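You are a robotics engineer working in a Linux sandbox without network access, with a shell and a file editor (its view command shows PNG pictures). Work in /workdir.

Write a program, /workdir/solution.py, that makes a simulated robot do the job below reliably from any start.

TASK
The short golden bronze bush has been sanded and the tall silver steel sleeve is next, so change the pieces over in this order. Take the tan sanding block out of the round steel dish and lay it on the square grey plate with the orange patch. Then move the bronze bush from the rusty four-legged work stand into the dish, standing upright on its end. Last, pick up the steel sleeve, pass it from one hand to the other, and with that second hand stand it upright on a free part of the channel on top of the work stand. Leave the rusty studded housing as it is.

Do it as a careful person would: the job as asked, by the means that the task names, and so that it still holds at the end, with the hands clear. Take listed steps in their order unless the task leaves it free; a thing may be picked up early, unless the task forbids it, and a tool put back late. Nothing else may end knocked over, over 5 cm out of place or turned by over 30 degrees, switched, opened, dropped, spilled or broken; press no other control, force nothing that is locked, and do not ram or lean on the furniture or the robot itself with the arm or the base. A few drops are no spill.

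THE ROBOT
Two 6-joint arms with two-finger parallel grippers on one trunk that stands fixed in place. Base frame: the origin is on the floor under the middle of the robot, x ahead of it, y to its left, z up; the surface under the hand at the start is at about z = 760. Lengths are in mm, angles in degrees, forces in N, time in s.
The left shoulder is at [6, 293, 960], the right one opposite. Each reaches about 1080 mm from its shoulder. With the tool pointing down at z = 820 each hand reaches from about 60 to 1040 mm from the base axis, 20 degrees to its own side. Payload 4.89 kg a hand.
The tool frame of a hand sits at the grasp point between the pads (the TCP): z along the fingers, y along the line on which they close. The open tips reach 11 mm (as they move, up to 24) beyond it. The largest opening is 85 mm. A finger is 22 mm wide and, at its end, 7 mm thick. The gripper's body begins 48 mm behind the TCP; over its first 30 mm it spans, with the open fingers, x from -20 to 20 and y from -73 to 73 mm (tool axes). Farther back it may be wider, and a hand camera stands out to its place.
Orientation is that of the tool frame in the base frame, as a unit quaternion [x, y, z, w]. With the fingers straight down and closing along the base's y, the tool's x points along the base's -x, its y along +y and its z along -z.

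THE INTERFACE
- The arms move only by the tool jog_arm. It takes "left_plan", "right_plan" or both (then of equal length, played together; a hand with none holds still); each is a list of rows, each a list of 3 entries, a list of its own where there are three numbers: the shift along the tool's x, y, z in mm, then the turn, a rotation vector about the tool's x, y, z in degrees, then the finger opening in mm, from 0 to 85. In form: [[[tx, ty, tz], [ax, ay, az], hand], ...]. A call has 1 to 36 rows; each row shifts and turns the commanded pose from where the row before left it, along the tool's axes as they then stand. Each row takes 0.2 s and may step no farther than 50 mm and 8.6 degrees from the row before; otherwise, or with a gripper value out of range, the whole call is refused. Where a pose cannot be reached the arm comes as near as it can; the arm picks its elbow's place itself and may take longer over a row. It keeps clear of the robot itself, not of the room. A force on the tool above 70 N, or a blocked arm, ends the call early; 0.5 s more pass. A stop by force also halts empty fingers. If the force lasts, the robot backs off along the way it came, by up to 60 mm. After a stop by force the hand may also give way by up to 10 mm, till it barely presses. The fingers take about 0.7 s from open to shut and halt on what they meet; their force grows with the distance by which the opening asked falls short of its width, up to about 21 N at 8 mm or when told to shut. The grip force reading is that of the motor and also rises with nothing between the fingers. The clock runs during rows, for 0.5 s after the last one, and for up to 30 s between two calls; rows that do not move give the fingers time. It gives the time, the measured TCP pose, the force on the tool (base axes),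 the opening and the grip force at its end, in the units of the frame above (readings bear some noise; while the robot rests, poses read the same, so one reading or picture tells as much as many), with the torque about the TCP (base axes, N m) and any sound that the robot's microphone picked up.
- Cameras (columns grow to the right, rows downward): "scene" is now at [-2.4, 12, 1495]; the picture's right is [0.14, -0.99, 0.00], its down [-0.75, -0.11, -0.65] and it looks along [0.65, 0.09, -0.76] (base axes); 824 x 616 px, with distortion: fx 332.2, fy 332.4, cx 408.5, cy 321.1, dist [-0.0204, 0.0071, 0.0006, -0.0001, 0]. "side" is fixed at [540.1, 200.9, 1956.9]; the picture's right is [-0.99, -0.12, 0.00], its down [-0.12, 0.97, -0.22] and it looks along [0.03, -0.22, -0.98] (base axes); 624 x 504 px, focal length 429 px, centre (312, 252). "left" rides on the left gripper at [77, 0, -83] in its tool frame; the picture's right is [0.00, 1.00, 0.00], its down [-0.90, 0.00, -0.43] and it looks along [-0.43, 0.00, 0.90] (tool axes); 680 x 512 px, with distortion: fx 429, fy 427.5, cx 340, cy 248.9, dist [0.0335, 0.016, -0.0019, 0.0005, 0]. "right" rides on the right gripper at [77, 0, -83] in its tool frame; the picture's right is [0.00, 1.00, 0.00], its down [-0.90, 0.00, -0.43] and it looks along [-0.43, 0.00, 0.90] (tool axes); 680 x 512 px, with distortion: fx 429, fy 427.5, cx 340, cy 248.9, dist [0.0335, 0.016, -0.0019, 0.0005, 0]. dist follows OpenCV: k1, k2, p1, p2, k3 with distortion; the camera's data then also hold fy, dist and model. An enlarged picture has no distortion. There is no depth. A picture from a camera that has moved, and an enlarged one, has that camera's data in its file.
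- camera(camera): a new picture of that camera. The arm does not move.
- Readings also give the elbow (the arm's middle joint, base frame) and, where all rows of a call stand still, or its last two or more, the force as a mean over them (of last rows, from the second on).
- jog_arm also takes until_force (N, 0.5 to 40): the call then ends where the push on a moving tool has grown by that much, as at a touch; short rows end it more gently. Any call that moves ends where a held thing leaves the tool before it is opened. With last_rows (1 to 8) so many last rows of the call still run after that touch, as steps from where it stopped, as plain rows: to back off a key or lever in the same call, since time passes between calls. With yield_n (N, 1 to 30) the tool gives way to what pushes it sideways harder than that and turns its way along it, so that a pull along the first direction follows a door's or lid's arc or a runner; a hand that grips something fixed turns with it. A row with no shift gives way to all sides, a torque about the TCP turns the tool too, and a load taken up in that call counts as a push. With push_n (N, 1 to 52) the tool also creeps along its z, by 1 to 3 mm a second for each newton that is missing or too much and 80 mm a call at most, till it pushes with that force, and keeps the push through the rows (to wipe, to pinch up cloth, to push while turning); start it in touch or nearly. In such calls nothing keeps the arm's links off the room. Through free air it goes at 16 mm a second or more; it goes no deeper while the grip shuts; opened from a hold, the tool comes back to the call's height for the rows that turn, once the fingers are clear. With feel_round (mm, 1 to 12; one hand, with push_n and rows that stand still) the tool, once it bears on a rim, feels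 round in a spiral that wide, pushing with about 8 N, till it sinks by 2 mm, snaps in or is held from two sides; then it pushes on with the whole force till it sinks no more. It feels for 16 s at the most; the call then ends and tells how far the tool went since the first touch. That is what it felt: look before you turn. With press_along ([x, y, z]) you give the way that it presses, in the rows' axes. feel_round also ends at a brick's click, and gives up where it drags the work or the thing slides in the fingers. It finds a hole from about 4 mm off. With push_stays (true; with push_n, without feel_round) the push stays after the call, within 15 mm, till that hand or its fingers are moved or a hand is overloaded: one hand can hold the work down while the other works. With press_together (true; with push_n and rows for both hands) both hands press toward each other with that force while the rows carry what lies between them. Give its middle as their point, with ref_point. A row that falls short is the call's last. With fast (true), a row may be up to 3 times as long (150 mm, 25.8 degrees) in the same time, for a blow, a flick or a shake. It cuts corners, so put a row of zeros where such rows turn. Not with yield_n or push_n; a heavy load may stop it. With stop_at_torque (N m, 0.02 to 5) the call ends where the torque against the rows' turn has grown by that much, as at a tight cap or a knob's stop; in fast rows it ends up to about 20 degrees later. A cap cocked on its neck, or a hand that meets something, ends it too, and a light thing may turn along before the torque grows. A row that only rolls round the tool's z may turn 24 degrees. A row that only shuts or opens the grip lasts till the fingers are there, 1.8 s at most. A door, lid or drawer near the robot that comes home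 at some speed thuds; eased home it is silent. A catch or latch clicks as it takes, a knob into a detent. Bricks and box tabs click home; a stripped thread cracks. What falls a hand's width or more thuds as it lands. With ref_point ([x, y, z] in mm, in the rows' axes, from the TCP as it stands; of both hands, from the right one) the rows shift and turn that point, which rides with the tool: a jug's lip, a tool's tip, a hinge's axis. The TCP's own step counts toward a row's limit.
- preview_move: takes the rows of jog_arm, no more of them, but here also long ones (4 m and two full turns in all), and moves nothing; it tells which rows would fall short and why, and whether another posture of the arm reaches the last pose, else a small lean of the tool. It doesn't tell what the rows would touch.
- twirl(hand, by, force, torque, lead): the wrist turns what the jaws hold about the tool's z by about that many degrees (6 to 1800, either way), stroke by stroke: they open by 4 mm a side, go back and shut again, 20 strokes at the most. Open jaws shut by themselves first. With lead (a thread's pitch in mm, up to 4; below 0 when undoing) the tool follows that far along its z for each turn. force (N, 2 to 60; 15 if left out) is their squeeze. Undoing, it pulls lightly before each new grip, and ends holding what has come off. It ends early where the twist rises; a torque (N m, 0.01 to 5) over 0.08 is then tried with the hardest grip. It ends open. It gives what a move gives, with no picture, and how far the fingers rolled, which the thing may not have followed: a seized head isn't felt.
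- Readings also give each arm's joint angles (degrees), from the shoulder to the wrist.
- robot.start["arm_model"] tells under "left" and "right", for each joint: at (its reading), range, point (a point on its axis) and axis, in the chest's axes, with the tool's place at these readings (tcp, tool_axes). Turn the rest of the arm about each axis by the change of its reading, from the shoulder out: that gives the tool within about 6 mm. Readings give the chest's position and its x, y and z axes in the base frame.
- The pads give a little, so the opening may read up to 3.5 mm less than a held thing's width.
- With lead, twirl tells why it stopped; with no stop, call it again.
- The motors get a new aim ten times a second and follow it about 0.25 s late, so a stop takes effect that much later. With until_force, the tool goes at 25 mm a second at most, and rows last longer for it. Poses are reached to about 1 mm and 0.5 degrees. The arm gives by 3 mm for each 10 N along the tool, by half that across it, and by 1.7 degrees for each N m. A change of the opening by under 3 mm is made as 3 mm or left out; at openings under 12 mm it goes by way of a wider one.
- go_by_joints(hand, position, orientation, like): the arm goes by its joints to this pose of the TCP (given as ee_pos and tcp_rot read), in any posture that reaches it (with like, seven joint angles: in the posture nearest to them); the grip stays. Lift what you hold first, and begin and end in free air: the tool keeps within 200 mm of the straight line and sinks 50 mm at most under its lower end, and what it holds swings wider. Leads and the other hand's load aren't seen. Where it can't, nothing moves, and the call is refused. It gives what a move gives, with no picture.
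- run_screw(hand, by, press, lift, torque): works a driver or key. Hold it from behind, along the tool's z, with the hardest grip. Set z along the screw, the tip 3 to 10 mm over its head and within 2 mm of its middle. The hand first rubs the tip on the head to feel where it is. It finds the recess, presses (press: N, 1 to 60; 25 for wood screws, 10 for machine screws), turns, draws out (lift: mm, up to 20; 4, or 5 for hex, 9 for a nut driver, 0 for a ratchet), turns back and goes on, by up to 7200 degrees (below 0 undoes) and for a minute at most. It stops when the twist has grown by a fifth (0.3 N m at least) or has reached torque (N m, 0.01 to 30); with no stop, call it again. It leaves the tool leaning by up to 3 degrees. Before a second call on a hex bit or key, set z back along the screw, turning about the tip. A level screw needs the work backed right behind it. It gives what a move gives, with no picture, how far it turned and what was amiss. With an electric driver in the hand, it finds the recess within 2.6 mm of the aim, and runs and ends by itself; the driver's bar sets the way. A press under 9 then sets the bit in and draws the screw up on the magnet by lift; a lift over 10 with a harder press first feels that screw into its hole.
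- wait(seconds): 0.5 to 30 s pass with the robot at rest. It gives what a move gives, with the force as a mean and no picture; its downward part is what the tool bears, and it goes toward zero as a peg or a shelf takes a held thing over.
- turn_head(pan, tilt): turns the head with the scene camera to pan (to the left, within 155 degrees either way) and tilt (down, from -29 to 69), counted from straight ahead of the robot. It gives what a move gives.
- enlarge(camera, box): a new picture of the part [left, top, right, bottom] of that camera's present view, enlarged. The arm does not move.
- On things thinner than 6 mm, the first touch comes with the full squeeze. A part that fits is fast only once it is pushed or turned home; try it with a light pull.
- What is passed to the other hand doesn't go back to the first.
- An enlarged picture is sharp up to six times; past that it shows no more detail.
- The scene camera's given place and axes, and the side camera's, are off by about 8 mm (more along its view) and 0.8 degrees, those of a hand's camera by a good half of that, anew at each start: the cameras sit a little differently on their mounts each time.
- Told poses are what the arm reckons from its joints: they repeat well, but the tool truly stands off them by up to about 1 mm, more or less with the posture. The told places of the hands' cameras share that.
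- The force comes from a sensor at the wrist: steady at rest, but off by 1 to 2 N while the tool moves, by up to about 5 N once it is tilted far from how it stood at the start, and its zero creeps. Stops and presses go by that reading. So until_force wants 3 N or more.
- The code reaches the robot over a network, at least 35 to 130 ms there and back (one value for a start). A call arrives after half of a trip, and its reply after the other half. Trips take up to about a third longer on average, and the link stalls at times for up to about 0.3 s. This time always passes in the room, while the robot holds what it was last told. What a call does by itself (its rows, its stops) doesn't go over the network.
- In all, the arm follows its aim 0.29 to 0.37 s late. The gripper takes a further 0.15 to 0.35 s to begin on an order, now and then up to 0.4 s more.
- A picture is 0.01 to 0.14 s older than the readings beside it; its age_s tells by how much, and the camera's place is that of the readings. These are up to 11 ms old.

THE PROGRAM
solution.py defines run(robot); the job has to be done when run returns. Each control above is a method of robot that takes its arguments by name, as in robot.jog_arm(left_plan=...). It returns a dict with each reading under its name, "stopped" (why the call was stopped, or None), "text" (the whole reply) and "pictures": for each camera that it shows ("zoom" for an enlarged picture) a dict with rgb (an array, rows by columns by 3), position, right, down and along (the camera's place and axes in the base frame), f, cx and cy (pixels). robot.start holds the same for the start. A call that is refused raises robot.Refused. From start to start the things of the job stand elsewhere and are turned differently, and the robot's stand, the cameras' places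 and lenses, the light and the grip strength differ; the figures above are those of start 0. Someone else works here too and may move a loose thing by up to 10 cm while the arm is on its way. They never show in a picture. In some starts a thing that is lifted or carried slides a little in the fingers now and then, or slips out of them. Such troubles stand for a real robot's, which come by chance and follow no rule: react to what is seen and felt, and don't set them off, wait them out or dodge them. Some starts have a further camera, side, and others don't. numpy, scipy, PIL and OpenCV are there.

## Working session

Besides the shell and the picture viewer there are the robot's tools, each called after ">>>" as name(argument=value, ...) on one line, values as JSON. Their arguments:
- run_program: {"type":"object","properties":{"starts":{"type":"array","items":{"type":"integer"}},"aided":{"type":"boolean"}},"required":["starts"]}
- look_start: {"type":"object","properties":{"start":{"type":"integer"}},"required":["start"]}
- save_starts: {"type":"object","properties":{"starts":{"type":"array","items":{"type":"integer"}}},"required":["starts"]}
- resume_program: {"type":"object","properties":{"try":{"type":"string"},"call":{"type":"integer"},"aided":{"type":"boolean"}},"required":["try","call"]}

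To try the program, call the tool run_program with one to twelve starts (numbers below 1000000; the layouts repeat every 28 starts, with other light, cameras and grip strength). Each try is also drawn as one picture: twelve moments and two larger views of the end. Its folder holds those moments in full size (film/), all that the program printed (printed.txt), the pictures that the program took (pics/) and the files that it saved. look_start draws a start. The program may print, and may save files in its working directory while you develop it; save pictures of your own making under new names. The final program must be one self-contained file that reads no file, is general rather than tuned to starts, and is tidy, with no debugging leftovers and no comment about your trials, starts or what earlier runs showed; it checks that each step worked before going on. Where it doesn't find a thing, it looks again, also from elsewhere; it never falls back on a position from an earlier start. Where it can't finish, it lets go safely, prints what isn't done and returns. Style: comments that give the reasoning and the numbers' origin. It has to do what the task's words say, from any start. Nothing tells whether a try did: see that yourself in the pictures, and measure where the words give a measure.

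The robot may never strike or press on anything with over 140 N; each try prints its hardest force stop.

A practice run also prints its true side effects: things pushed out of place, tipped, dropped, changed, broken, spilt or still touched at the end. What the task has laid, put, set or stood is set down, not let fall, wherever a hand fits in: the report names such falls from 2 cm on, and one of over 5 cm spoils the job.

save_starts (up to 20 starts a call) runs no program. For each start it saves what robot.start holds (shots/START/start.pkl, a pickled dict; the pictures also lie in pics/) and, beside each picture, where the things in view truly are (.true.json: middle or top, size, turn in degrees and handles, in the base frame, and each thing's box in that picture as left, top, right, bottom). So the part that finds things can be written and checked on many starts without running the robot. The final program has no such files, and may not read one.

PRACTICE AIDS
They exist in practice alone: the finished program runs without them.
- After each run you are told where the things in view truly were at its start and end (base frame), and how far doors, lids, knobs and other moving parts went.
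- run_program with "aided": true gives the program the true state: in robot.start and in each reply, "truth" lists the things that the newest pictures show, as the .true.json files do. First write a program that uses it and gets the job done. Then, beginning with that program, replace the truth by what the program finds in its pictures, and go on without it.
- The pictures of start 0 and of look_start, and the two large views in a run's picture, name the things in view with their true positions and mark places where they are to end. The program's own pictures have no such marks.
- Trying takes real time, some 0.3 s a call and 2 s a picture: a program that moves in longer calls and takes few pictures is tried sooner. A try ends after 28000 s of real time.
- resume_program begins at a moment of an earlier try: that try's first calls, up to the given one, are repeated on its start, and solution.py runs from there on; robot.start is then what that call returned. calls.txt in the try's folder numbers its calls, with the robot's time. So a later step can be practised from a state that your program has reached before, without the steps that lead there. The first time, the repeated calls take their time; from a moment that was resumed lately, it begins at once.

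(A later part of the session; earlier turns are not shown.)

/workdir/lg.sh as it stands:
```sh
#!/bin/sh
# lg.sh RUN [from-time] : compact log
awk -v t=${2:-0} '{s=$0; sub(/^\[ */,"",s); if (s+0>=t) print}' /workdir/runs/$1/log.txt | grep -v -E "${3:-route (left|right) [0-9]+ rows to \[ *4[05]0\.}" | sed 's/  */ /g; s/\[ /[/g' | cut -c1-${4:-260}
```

```bash
cd /workdir && ./lg.sh 012_start5 83
```

```text
[84.1] jog left 12 [450.1 419.8 1228.9 0.1 0.3] w85.0 F[0.4 -0.8 -0.3] 
[84.1] tracked 2v OK dish[580.7 99.9 774. ] lean0 yaw0 s0.54 d[0.1 0.5 0. ] vis2.0 
[84.1] tracked 2v OK plate[507.2 -277.1 774. ] lean0 yaw75 s0.67 d[-0.4 0.1 0. ] vis1.0 
[84.1] tracked 2v OK block[581.5 100.2 792.1] lean1 yaw90 s0.81 d[0. -0.1 0. ] vis2.0 
[84.1] tracked 2v NO bush[934.3 208.6 990. ] lean0 yaw0 s0.31 d[-0.3 0.7 0. ] vis1.5 
[84.1] tracked 1v OK bush[937.6 208.8 990. ] lean0 yaw0 s0.48 d[2.9 1. 0. ] vis1.0 
[84.1] tracked 2v OK sleeve[486.5 427.7 845. ] lean0 yaw0 s0.71 d[-0.2 0. 0. ] vis1.0 
[84.1] grips left 78 42 [270.3 0. ] o85 | 43 [270.3 -5. ] o85 | 43 [90.3 0. ] o85 
[84.1] grips right 70 42 [90.3 0. ] o85 | 43 [90.3 -5. ] o85 | 44 [90.3 -10. ] o85 
[84.1] GRASP right sanding block 42 [581.5 100.3 802.1 90.3 0. ] 85 62
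[84.1] route right 17 rows to [581.5 100.3 912.1 90.3 0. ] gap [100. 100. 100. 99. 93. 100. 100. 89. 95.] 
[93.7] jog right 17 [582.1 100.1 913.4 90.4 0.2] w85.0 F[-1.1 0.6 -0.2] 
[93.7] tracked 1v OK block[583. 98.9 792.1] lean1 yaw90 s0.61 d[1.5 -1.4 0. ] vis1.0 
[96.0] jog right 7 [583.3 98.2 881.5 89.9 -0.2] w85.0 F[-0.9 -1. -0.7] 
[96.0] tracked 1v OK block[582.9 99.4 792.1] lean1 yaw90 s0.62 d[-0.1 0.5 0. ] vis1.0 
[98.2] jog right 6 [582.7 99.2 853.7 89.9 -0.2] w85.0 F[-0.6 0.1 -0.1] 
[98.2] tracked 1v OK block[583.2 98.7 792.1] lean1 yaw90 s0.69 d[0.3 -0.8 0. ] vis1.0 
[100.3] jog right 6 [583.5 99.4 828.7 90.4 0.3] w85.0 F[-1. 0.4 0.2] 
[100.3] tracked 1v OK block[583.1 98.5 792.1] lean1 yaw90 s0.68 d[-0. -0.1 0. ] vis1.0 
[102.6] jog right 6 [582.7 98. 801.4 90.4 -0.2] w85.0 F[-1.1 0.3 1.1] 
[102.6] tracked 1v OK block[583.1 98.6 792.1] lean1 yaw90 s0.72 d[-0. 0.1 0. ] vis1.0 
[105.2] jog right 2 [582.3 98.1 802. 90.4 -0.2] w62.1 F[-1.3 0.1 1.3] 
[105.2] route right 21 rows to [507.6 -277.7 827.5 90. -0.4] gap [3. 8. 12. 31. 38. 35. 42. 46. 28. 28. 28.] via [[582, 98, 807], [582, 98, 823], [580, 85, 859], [564, 7, 866], [549, -67, 844], [534, -143, 827], [518, -224, 827]] 
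[110.7] jog right 21 [507.2 -278.1 826.4 89.8 -0.5] w62.1 F[-0.8 -0.4 0.7] 
[110.7] check_load block[507.2 -280.9 809.5] lean1 yaw90 s0.00 in tool [2.7 0. 16.9] s0.39 
[110.7] tracked 2v OK plate[507.5 -276.8 774. ] lean0 yaw76 s0.40 d[-0. 0.4 0. ] vis2.0 
[112.1] jog right 1 [508.2 -273.3 826.4 89.8 -1.5] w62.1 F[-1.2 0.5 -0.1] 
[113.5] jog right 3 [507. -273.4 816.7 89.8 -1.5] w62.1 F[-1.4 0.4 0.1] 
[113.5] check_load block[507. -276.5 799.9] lean1 yaw90 s0.00 in tool [2.7 0. 16.9] s0.39 
[113.5] tracked 2v OK plate[507. -276.9 774. ] lean0 yaw75 s0.43 d[-0.6 0.3 0. ] vis2.0 
[117.0] jog right 12 [507.1 -273.7 798.3 90.5 -1.2] w62.1 F[-0.7 -0.2 -0.7] stopped in row 12 (right hand): the force on the tool change 
[118.6] jog right 2 [507. -273.6 798.3 90.5 -1.7] w84.7 F[-0.7 0.2 -0.4] 
[120.4] jog right 5 [507.3 -273.5 823.3 90.5 -1.7] w84.7 F[-0.9 -0.4 0.3] 
[122.4] jog right 6 [506.8 -271.3 908.4 90.5 -1.7] w84.7 F[-1.1 -0.7 0.2] 
[125.8] jog right 13 [400.7 -300.3 1230. 0.1 -0.2] w84.7 F[-0.1 0.4 0.8] 
[125.8] tracked 2v OK dish[582.1 99.7 774. ] lean0 yaw0 s0.69 d[1.5 0.2 0. ] vis2.0 
[125.8] tracked 2v OK plate[507.4 -276.9 774. ] lean0 yaw75 s0.50 d[-0.2 0.4 0. ] vis1.0 
[125.8] tracked 2v OK block[507.3 -271.6 789. ] lean0 yaw90 s0.71 d[0.3 5.1 0. ] vis1.0 
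[125.8] tracked 2v NO bush[937.8 209.4 990. ] lean0 yaw0 s0.31 d[3.2 1.6 0. ] vis1.5 
[125.8] tracked 1v OK bush[937.5 208.9 990. ] lean0 yaw0 s0.47 d[2.8 1.1 0. ] vis1.0 
[125.8] tracked 2v OK sleeve[486.5 427.7 845. ] lean0 yaw0 s0.71 d[-0.1 0.1 0. ] vis1.0 
[125.8] grips left 226 45 [-10. 25.] o75 | 45 [-10. 20.] o75 | 49 [-10. 30.] o75 (1.0s)
[125.8] grips right 0 
[125.8] GRASP left bronze bush 45 [932. 208.3 1008.5 -10. 20. ] 75.0 49.0
[125.8] route left 12 rows to [894.9 214.8 1111.9 -10. 20. ] gap [100. 100. 100. 100. 100. 100. 100. 86. 86. 97. 77. 72.] 
[135.0] jog left 12 [894.7 215.5 1111.8 -9.9 19.8] w85.0 F[-0.5 0.5 -0.1] 
[137.5] jog left 2 [894.7 214.8 1111. -9.9 19.8] w75.1 F[-0.2 -0.1 0. ] 
[137.5] tracked 1v OK bush[934.6 207.7 990. ] lean0 yaw0 s0.71 d[-0.1 -0.1 0. ] vis1.0 
[139.7] jog left 6 [905.1 212.8 1084.2 -9.9 20.2] w75.1 F[-0.1 0.2 0.5] 
[139.7] tracked 1v OK bush[934.2 207.8 990. ] lean0 yaw0 s0.68 d[-0.4 0.1 0. ] vis1.0 
[141.8] jog left 6 [914.5 211.7 1057.2 -10.3 20.4] w75.1 F[-0.2 0.3 0. ] 
[141.8] tracked 1v OK bush[934.8 207.6 990. ] lean0 yaw0 s0.64 d[0.6 -0.3 0. ] vis1.0 
[143.9] jog left 6 [923. 209.3 1032.6 -10. 19.7] w75.1 F[-0.2 0.6 0.1] 
[143.9] tracked 1v OK bush[935.6 208.8 990. ] lean0 yaw0 s0.54 d[0.8 1.3 0. ] vis1.0 
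[146.1] jog left 6 [932.5 209.1 1008.9 -10. 20.1] w75.1 F[0.1 -0.1 0.3] 
[146.1] tracked 1v OK bush[936.4 208.7 990. ] lean0 yaw0 s0.56 d[0.7 -0.1 0. ] vis1.0 
[148.7] jog left 2 [932.5 209.1 1008.9 -10. 20.2] w48.4 F[-0.1 0.3 0.1] 
[148.7] route left 23 rows to [576.8 100.1 867.9 -10. 20.2] gap [5. 16. 27. 29. 36. 39. 36. 49. 75. 34. 31. 50.] via [[932, 209, 1014], [932, 209, 1043], [887, 195, 1082], [815, 173, 1063], [760, 156, 1008], [735, 149, 930], [679, 132, 878], [601, 107, 878]] 
[154.6] jog left 23 [577. 100.1 869.2 -10. 19.9] w48.4 F[0.5 0.2 -2.9] 
[154.6] check_load bush[578.3 100. 851.3] lean1 yaw0 s0.00 in tool [4.8 0. 17.2] s0.68 
[154.6] tracked 2v OK dish[582.1 100.1 774. ] lean0 yaw0 s0.57 d[1.5 0.7 0. ] vis1.7 
[155.9] jog left 1 [580.2 100.1 869.5 -10. 20.4] w48.4 F[0.2 0. -2.4] 
[158.5] jog left 9 [581.1 99.9 826.6 -10. 20.4] w48.4 F[0.3 0.2 -2. ] 
[158.5] check_load bush[582.6 99.6 808.8] lean0 yaw-0 s0.00 in tool [4.8 0. 17.2] s0.56 
[158.5] tracked 2v OK dish[581.9 100.8 774. ] lean0 yaw0 s0.51 d[1.2 1.3 0. ] vis1.5 
[161.0] jog left 11 [580.8 101. 817.5 -10. 20.2] w48.4 F[-0.1 0.1 -2.3] stopped in row 7 (left hand): the force on the tool changed 
[162.5] jog left 2 [580.9 101. 817.6 -10. 20.2] w75.1 F[0. 0.4 0.6] 
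[164.3] jog left 5 [572.2 102. 840.6 -10. 20.2] w75.1 F[0.6 0.4 -0.4] 
[166.4] jog left 6 [543.2 106.7 920.8 -10. 20.2] w75.1 F[0.2 -0.1 0. ] 
[169.4] jog left 11 [449.9 419. 1231.4 -0.1 0.1] w75.1 F[-0.4 0.1 -0.6] 
[171.0] jog left 2 [449.8 419. 1231.5 -0.1 -0. ] w85.0 F[-0.2 -0.3 -0.1] 
[171.0] tracked 2v OK dish[582.1 99.7 774. ] lean0 yaw0 s0.68 d[1.5 0.3 0. ] vis2.0 
[171.0] tracked 2v OK plate[507.4 -276.8 774. ] lean0 yaw75 s0.50 d[-0.2 0.5 0. ] vis1.0 
[171.0] tracked 2v OK block[507.3 -271.6 789. ] lean0 yaw90 s0.72 d[0.3 5.1 0. ] vis1.0 
[171.0] tracked 2v OK bush[582.4 100.7 799. ] lean0 yaw0 s0.39 d[0.2 -0.1 0. ] vis2.0 
[171.0] tracked 2v OK sleeve[486.6 427.7 845. ] lean0 yaw0 s0.71 d[-0. 0. 0.] vis1.0 
[171.0] grips right 636 4 [60. 45.] o85 | 4 [50. 45.] o85 | 5 [70. 45.] o85 
[171.0] meeting (np.float64(79.27624917449515), array([759.5, 54.5, 953.7, 105. , 45. ])) 
[171.0] GRASP right steel sleeve 5 [484.7 422.3 908.7 70. 45. ] 85.0 40
[171.0] route right 19 rows to [458.1 349.3 986.4 70. 45. ] gap [100. 100. 91. 76. 77. 77. 73. 72. 84. 80.] 
[177.3] jog right 19 [457.1 349.2 986. 70.1 45. ] w84.7 F[0.8 -3.2 1.5] 
[177.3] tracked 1v OK sleeve[489.1 427.6 845. ] lean0 yaw0 s0.79 d[2.5 -0. 0. ] vis1.0 
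[179.6] jog right 7 [469.1 369.3 965.2 69.9 45.2] w84.7 F[1.1 -3.7 1.3] 
[179.6] tracked 1v OK sleeve[489.3 428. 845. ] lean0 yaw0 s0.79 d[0.2 0.3 0. ] vis1.0 
[181.8] jog right 6 [474.1 387.9 945.6 70. 45.1] w84.7 F[1.4 -3.7 2.4] 
[181.8] tracked 1v OK sleeve[489.2 427.4 845. ] lean0 yaw0 s0.75 d[-0.1 -0.5 0. ] vis1.0 
[184.0] jog right 6 [480.7 404.9 927.3 69.9 44.6] w84.7 F[0.8 -3.5 1.5] 
[184.0] tracked 1v OK sleeve[488.8 426. 845. ] lean0 yaw0 s0.78 d[-0.4 -1.4 0. ] vis1.0 
[186.2] jog right 6 [487.4 420.8 908.4 70.1 45.1] w84.7 F[1.6 -4.3 2.6] 
[186.2] tracked 1v OK sleeve[488.6 425.8 845. ] lean0 yaw0 s0.71 d[-0.3 -0.2 0. ] vis1.0 
[188.3] jog right 2 [487. 421.2 909.2 70.1 45.2] w40.0 F[-1. -4.3 2.2] 
[188.3] route right 22 rows to [759.5 54.5 953.7 105. 45. ] gap [9. 25. 45. 45. 45. 45. 45. 45. 38. 36. 37.] via [[487, 421, 914], [506, 411, 952], [573, 373, 950], [635, 328, 950], [685, 271, 950], [721, 204, 950], [744, 130, 950], [759, 55, 954]] 
[194.2] jog right 22 [759.8 54.4 953.9 104.9 44.7] w39.7 F[0. -1.8 -10. ] 
[194.2] check_load sleeve[758.8 59.8 890.6] lean1 yaw35 s0.00 in tool [40.6 -0. 48.8] s0.46 
[194.2] grips left 73 47 [-60. 55.] o85 | 47 [-60. 60.] o85 | 49 [-60. 65.] o85 (1.8s)
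[194.2] GRASP left steel sleeve 47 [755.2 65.9 906.9 -60. 60. ] 85.0 40
[194.2] route left 15 rows to [707.5 148.4 961.9 -60. 60. ] gap [100. 100. 100. 100. 100. 100. 100. 100. 100. 100. 100. 96. 95. 79. 55.] 
[200.2] jog left 15 [707.5 148.7 962.6 -59.7 60. ] w85.0 F[-0.1 -1. 1.9] 
[200.2] tracked 1v OK sleeve[758.6 60.5 890.6] lean1 yaw35 s0.47 d[-0.2 0.7 0. ] vis1.0 
[202.3] jog left 6 [721.1 126.3 947. -60.3 59.9] w85.0 F[-0.4 -0.9 2.1] 
[202.3] tracked 1v OK sleeve[757.7 62.1 890.6] lean1 yaw35 s0.52 d[-0.9 1.6 0. ] vis1.0 
[204.4] jog left 6 [730.9 107.4 932.9 -59.7 60.2] w85.0 F[-0.1 -0.9 1.9] 
[204.4] tracked 1v OK sleeve[756.7 63.4 890.6] lean1 yaw35 s0.51 d[-0.9 1.2 0. ] vis1.0 
[206.6] jog left 6 [741.7 88.9 919.7 -60.2 60.1] w85.0 F[-0.5 -1.2 1.9] 
[206.6] tracked 1v OK sleeve[757.2 62.2 890.6] lean1 yaw35 s0.49 d[0.5 -1.2 0. ] vis1.0 
[208.7] jog left 6 [754.1 67.9 906.4 -59.7 60. ] w85.0 F[-0.2 -0.8 1.9] 
[208.7] tracked 1v OK sleeve[758.8 60. 890.6] lean1 yaw35 s0.55 d[1.6 -2.1 0. ] vis1.0 
[211.7] jog left 2 [753.7 68. 906.7 -59.7 60. ] w39.7 F[-1.6 -1.6 3. ] 
[213.7] jog right 2 [760.1 54.2 954.2 105.1 44.8] w85.0 F[0.5 -2.8 1.9] 
[216.1] jog right 8 [780.2 -20.7 1032.1 104.9 44.9] w85.0 F[-0.4 -1.9 2.3] 
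[217.2] jog left 2 [754.4 67.2 904.2 -59.9 59.9] w39.7 F[-0.6 -1.1 -4. ] 
[221.7] jog right 18 [399.7 -298.5 1231.5 0. -0.1] w85.0 F[-0.7 -0.1 0.5] 
[221.7] check_load sleeve[759.2 59.1 888.1] lean1 yaw35 s0.00 in tool [9.2 0. 16.2] s0.49 
[221.7] route left 17 rows to [924.8 211.5 1106.2 -20. 59.2] gap [39. 45. 41. 32. 45. 31. 32. 35. 27.] via [[757, 70, 931], [767, 78, 983], [776, 86, 1035], [793, 100, 1080], [820, 123, 1106], [848, 146, 1132], [878, 172, 1142], [909, 198, 1142], [925, 212, 11
[226.6] jog left 17 [925.3 212.8 1108.1 -20.2 59.2] w39.7 F[-0.2 -0.5 -10.3] 
[226.6] check_load sleeve[934. 209.6 1091.9] lean0 yaw74 s0.00 in tool [9.2 0. 16.2] s0.60 
[228.0] jog left 1 [924. 211.5 1107.6 -20.2 59.2] w39.7 F[0.5 0. -10.5] 
[230.1] jog left 7 [925.1 210.7 1076.8 -19.5 59. ] w39.7 F[0.2 -0.7 -10.3] 
[230.1] check_load sleeve[933.7 207.6 1060.6] lean0 yaw75 s0.00 in tool [9.2 0. 16.2] s0.49 
[232.7] jog left 12 [924.5 211.7 1067.9 -20.2 59.5] w39.7 F[1.5 -0.3 -5.8] stopped in row 8 (left hand): the force on the tool changed 
[234.8] jog left 2 [924.5 211.1 1068.7 -20.2 59.3] w85.0 F[0. -0.4 1.1] 
[236.8] jog left 6 [904.3 218.7 1081.1 -20.1 59.5] w85.0 F[0.1 -0.2 1.3] 
[238.8] jog left 6 [835.8 244.4 1124.2 -20.1 59.5] w85.0 F[0.3 -0.5 1.2] 
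[242.5] jog left 13 [449.4 418.1 1231.4 0. 0.1] w85.0 F[-0.1 0.1 -0.2] 
[242.5] tracked 2v OK dish[582. 99.7 774. ] lean0 yaw0 s0.68 d[1.4 0.2 0. ] vis2.0 
[242.5] tracked 2v OK plate[507.1 -276.9 774. ] lean0 yaw75 s0.50 d[-0.4 0.3 0. ] vis1.0 
[242.5] tracked 2v OK block[507.2 -271.7 789. ] lean0 yaw90 s0.72 d[0.2 5.1 0. ] vis1.0 
[242.5] tracked 2v OK bush[582.4 100.7 799. ] lean0 yaw0 s0.40 d[0.1 -0. 0. ] vis2.0 
[242.5] tracked 2v NO sleeve[934.2 209.6 1050. ] lean0 yaw74 s0.22 d[0.9 1. 0. ] vis0.5 
[242.5] tracked 1v OK sleeve[938.5 210.1 1050. ] lean0 yaw74 s0.61 d[5.2 1.5 0. ] vis1.0 
```

View /workdir/runs/012_start5/film.png

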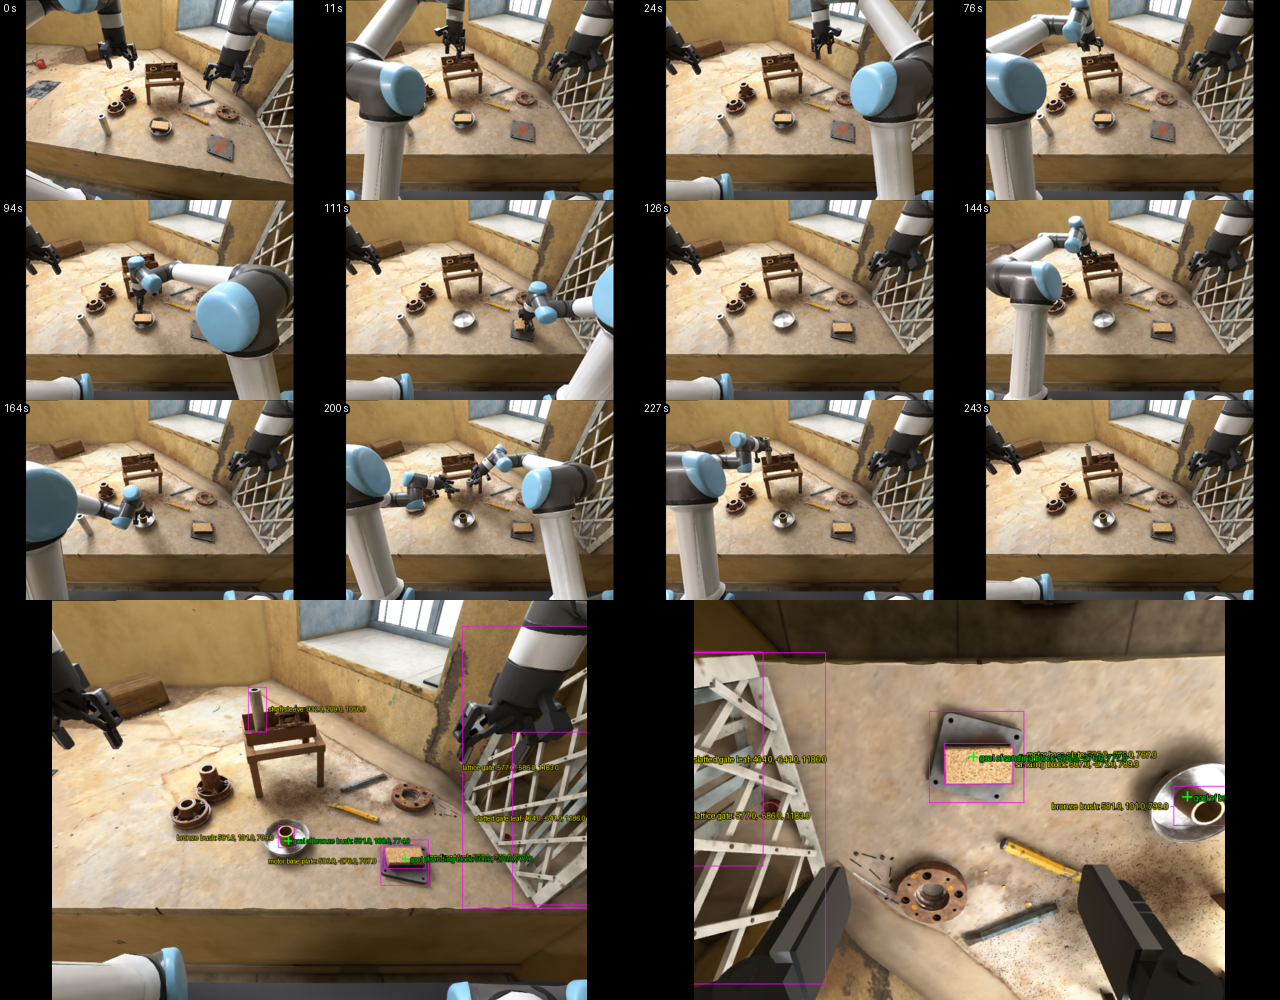

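```bash
cd /workdir && cat src/a_head.py src/b_view.py
```

```text
"""Changes the work pieces over: sanding block to the plate, bush to the dish, sleeve to the stand.

The program first surveys the bench. That calibrates the cameras against each other, maps the
clutter, and finds the things of the job by fitting their outlines to the pictures. Each grip and
each route is then chosen for its clearance in that model. A thing is watched until the fingers
close on it, carried low, set down by touch and looked at again. Whatever has been moved, has
slipped or doesn't rest as it should is searched for and fetched anew.

Lengths are in mm, angles in degrees, forces in N. A pose of a hand is (x, y, z, heading, tilt):
the fingers lean by `tilt` from straight down toward `heading` and close along a level line.
"""
import itertools
from collections import namedtuple

import cv2
import numpy as np
from scipy import ndimage
from scipy.optimize import least_squares, minimize
from scipy.spatial.distance import cdist
from scipy.spatial.transform import Rotation

EAST, NORTH, UP = np.eye(3)
BENCH = 760.0                        # the height of the bench top, from the robot's data
AREA = (280.0, -760.0, 1160.0, 680.0)  # x and y from, x and y to: all that the hands can reach
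WIDEST = 85.0                        # the grippers' largest opening
SURE = 0.36                          # true outlines score 0.45 to 0.8, chance ones under 0.3


class Setback(Exception):
    """A try went wrong in a way that a new look and another try can mend."""


class Stuck(Exception):
    """The job can't be finished."""


def unit(v):
    return v / np.maximum(np.linalg.norm(v, axis=-1, keepdims=True), 1e-9)


def wrapped(angle):
    return (angle + 180) % 360 - 180


def bearing(v):
    return np.degrees(np.arctan2(v[..., 1], v[..., 0]))


def turned(yaw, pitch=0.0, roll=0.0):
    return Rotation.from_euler("ZYX", [yaw, pitch, roll], degrees=True).as_matrix()


def square(reach, step):
    """Level shifts on a grid, up to `reach` either way."""
    ticks = np.arange(step / 2 - reach, reach, step)
    return np.array([(x, y, 0.0) for x in ticks for y in ticks])


# ---------------------------------------------------------------------------------- pictures

class View:
    """An undistorted picture, and its camera's place as corrected by the mount's error."""

    def __init__(self, picture, mount, hiding=()):
        """`hiding` are balls (x, y, z, radius) whose pixels tell nothing about the bench."""
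        self.matrix = np.array([[picture["f"], 0, picture["cx"] - 0.5],
                                [0, picture.get("fy", picture["f"]), picture["cy"] - 0.5],
                                [0, 0, 1.0]])
        rgb = np.ascontiguousarray(picture["rgb"], np.uint8)
        free = np.ones(rgb.shape[:2], np.uint8)
        if picture.get("dist") is not None:
            rgb, free = (cv2.undistort(image, self.matrix, np.array(picture["dist"], float))
                         for image in (rgb, free))
        self.told = (np.array(picture["position"], float),
                     np.array([picture[key] for key in ("right", "down", "along")], float).T)
        self.correct(mount)
        for ball in hiding:
            (u, v), depth = self.project(ball[:3])
            if depth > ball[3] + 10 and max(abs(u), abs(v)) < 5000:
                cv2.circle(free, (int(u), int(v)), int(1.15 * picture["f"] * ball[3] / depth + 3), 0, -1)
        self.free = cv2.erode(free, np.ones((5, 5), np.uint8), borderValue=0)
        # In logarithms, contrast and hue don't depend on the exposure; 12 quiets the dark grain.
        self.log = np.log(rgb.astype(np.float32) + 12)
        self.edge_maps = {}

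    def correct(self, mount):
        """`mount` is the camera's shift and turn from its told place, in its own axes."""
        position, axes = self.told
        self.position = position + axes @ mount[:3]
        self.axes = axes @ Rotation.from_rotvec(mount[3:], degrees=True).as_matrix()

    def project(self, points):
        q = (points - self.position) @ (self.axes @ self.matrix.T)
        return q[..., :2] / np.maximum(q[..., 2:], 1.0), q[..., 2]

    def on_bench(self, pixels):
        rays = np.c_[pixels, np.ones(len(pixels))] @ np.linalg.inv(self.matrix).T @ self.axes.T
        return self.position + rays * ((BENCH - self.position[2]) / rays[:, 2:])

    def flatten(self, image, z, cell):
        """The image as it falls on the level z over AREA: columns along x, rows along y."""
        corner = np.array([AREA[0], AREA[1], z]) - self.position
        warp = self.matrix @ self.axes.T @ np.c_[cell * EAST, cell * NORTH, corner]
        size = int((AREA[2] - AREA[0]) / cell), int((AREA[3] - AREA[1]) / cell)
        return cv2.warpPerspective(image, warp, size, flags=cv2.INTER_LINEAR | cv2.WARP_INVERSE_MAP)

    def texture(self):
        """The fine pattern at even contrast, which the arms' soft shadows leave unchanged."""
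        grey = self.log.mean(axis=2)
        band = cv2.GaussianBlur(grey, (0, 0), 1.1) - cv2.GaussianBlur(grey, (0, 0), 4.5)
        return band / np.sqrt(cv2.GaussianBlur(band * band, (0, 0), 4.5) + 0.004 ** 2) * self.free

    def edges(self, level):
        """For the picture halved `level` times: edge direction (2), visibility and warmth.

        The direction is that of the doubled angle, so that dark-to-light and light-to-dark count
        alike and plain grain cancels out. Its length is about 1 on the crest of any clear edge.
        Warmth is log(red / blue).
        """
        if level not in self.edge_maps:
            image, free = self.log, self.free.astype(np.float32)
            for _ in range(level):
                image, free = cv2.pyrDown(image), cv2.pyrDown(free)
            image = cv2.GaussianBlur(image, (0, 0), 0.7)
            gx, gy = (cv2.Sobel(image, -1, k, 1 - k, scale=1 / 8) for k in (1, 0))
            xx, xy, yy = ((a * b).mean(axis=2) for a, b in ((gx, gx), (gx, gy), (gy, gy)))
            scale = free / (cv2.dilate(xx + yy, np.ones((3, 3))) + 0.025 ** 2)
            doubled = cv2.GaussianBlur(np.dstack([(xx - yy) * scale, 2 * xy * scale]), (0, 0), 0.8)
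            self.edge_maps[level] = np.dstack([1.4 * doubled, free, image[..., 0] - image[..., 2]])
        return self.edge_maps[level]

    def evidence(self, thing, shifts, grain):
        """For each shift of the thing, the shares of its outline that lie on edges and that are in
        sight, and of its skin that have the right hue and are in sight. `grain` is the tolerance."""
        eye = thing.local(self.position)
        outline, skin = thing.shape.outline(eye), thing.shape.skin(eye)
        n = len(outline)
        points = thing.placed(np.vstack([outline[:, :3], skin[:, :3]]))
        pixels, depth = self.project(points + shifts[:, None])
        pixels[depth < 30] = -99
        middle = np.array(self.free.shape[::-1]) / 2
        if not (np.abs(pixels - middle) < middle).all(axis=2).any():
            return np.zeros((4, len(shifts)))
        along = self.project(thing.placed(outline[:, :3] + outline[:, 3:]))[0] - self.project(points[:n])[0]
        length = np.minimum(np.linalg.norm(along, axis=1), 60)
        normal = 2 * np.arctan2(along[:, 0], -along[:, 1])
        # An edge's crest is about 2.8 px wide at any level.
        level = int(np.clip(np.ceil(np.log2(grain * self.matrix[0, 0] / np.linalg.norm(eye) / 2.8)), 0, 3))
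        a, b, seen, warmth = cv2.split(
            cv2.remap(self.edges(level), (pixels / 2 ** level).astype(np.float32), None, cv2.INTER_LINEAR))
        on_edge = a[:, :n] @ (length * np.cos(normal)) + b[:, :n] @ (length * np.sin(normal))
        in_sight = seen[:, :n] @ length
        whole = np.maximum(in_sight, min(length.sum(), 500) + 1e-6)  # from near by, 500 px are plenty
        off_hue = np.maximum(skin[:, 3] - warmth[:, n:], warmth[:, n:] - skin[:, 4])
        return np.array([on_edge / whole, in_sight / whole,
                         (np.clip(1 - off_hue / 0.1, 0, 1) * seen[:, n:]).mean(axis=1),
                         seen[:, n:].mean(axis=1)])


def bench_matches(views):
    """Pixels of the same patches of bench, for each pair of views."""
    cell, half, reach = 1.5, 16, 22  # patches of 48 mm; uncalibrated views disagree by under 33 mm
    maps = [(v.flatten(v.texture(), BENCH, cell), v.flatten(v.free, BENCH, cell)) for v in views]
    edge, matches = half + reach, []
    for i, j in itertools.combinations(range(len(views)), 2):
        if np.linalg.norm(views[i].told[0] - views[j].told[0]) < 20:
            continue
        both = cv2.erode(maps[i][1] & maps[j][1], np.ones((2 * half + 9,) * 2, np.uint8))
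        pairs = []
        for r, c in edge + 2 * half * np.argwhere(both[edge:-edge:2 * half, edge:-edge:2 * half]):
            s = cv2.matchTemplate(maps[j][0][r - edge:r + edge, c - edge:c + edge],
                                  maps[i][0][r - half:r + half, c - half:c + half], cv2.TM_CCOEFF_NORMED)
            _, best, _, (u, v) = cv2.minMaxLoc(s)
            if best > 0.5 and 0 < min(u, v) and max(u, v) < 2 * reach:
                shift = [k - reach + (a - b) / (2 * (a + b - 2 * best) - 1e-9)  # a parabola's top
                         for k, a, b in ((u, s[v, u - 1], s[v, u + 1]), (v, s[v - 1, u], s[v + 1, u]))]
                pairs.append([(c, r), np.add((c, r), shift)])
        if pairs:
            spots = np.insert(np.array(pairs) * cell + AREA[:2], 2, BENCH, axis=2)
            matches.append((i, j, views[i].project(spots[:, 0])[0], views[j].project(spots[:, 1])[0]))
    return matches


def calibrate(views, cameras):
    """Finds the mount errors with which all views agree on the bench, and corrects the views.

    Returns the errors by camera, and how many patches then agree within a millimetre.
    """
    names = sorted(set(cameras))
    # The robot's data give 8 mm and 0.8 degrees for the head, a good half of that for a hand.
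    spread = np.concatenate([np.repeat([8, 0.8], 3) * (1 if name == "scene" else 0.55) for name in names])
    x = np.zeros(len(spread))

    def misfit(x):
        for view, name in zip(views, cameras):
            view.correct(x.reshape(-1, 6)[names.index(name)])
        gaps = [(views[i].on_bench(a) - views[j].on_bench(b))[:, :2].ravel() for i, j, a, b in matches]
        return np.concatenate([x / spread] + gaps)

    for scales in ((6.0, 2.0), (1.0, 0.5)):  # ever less heed to patches that lie above the bench
        matches = bench_matches(views)
        for scale in scales:
            x = least_squares(misfit, x, loss="cauchy", f_scale=scale, x_scale=spread).x
        gaps = misfit(x)[len(x):].reshape(-1, 2)
    return dict(zip(names, x.reshape(-1, 6))), int((np.linalg.norm(gaps, axis=1) < 1).sum())


def height_map(views, cell):
    """The height over the bench at which the views' textures agree best; NaN where they never do."""
    window = (7, 7)
    textures = [np.dstack([view.texture(), view.free.astype(np.float32)]) for view in views]
    best, heights = 0.3, np.nan  # a correlation must beat chance by 0.3
    for height in np.arange(0, 200, 4.0):
        total = power = count = 0
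        for view, texture in zip(views, textures):
            flat, seen = cv2.split(view.flatten(texture, BENCH + height, cell))
            total, power, count = total + flat, power + flat * flat, count + seen
        count, power = cv2.erode(count, np.ones(window)), cv2.blur(power, window)
        agree = (cv2.blur(total * total, window) - power) / np.maximum((count - 1) * (power + 0.05 * count), 1e-3)
        chance = 0.55 / np.sqrt(np.maximum(count * (count - 1) / 2, 1))
        agree = np.where(count > 1.9, agree - chance, 0)
        heights, best = np.where(agree > best, height, heights), np.maximum(best, agree)
    return heights
```

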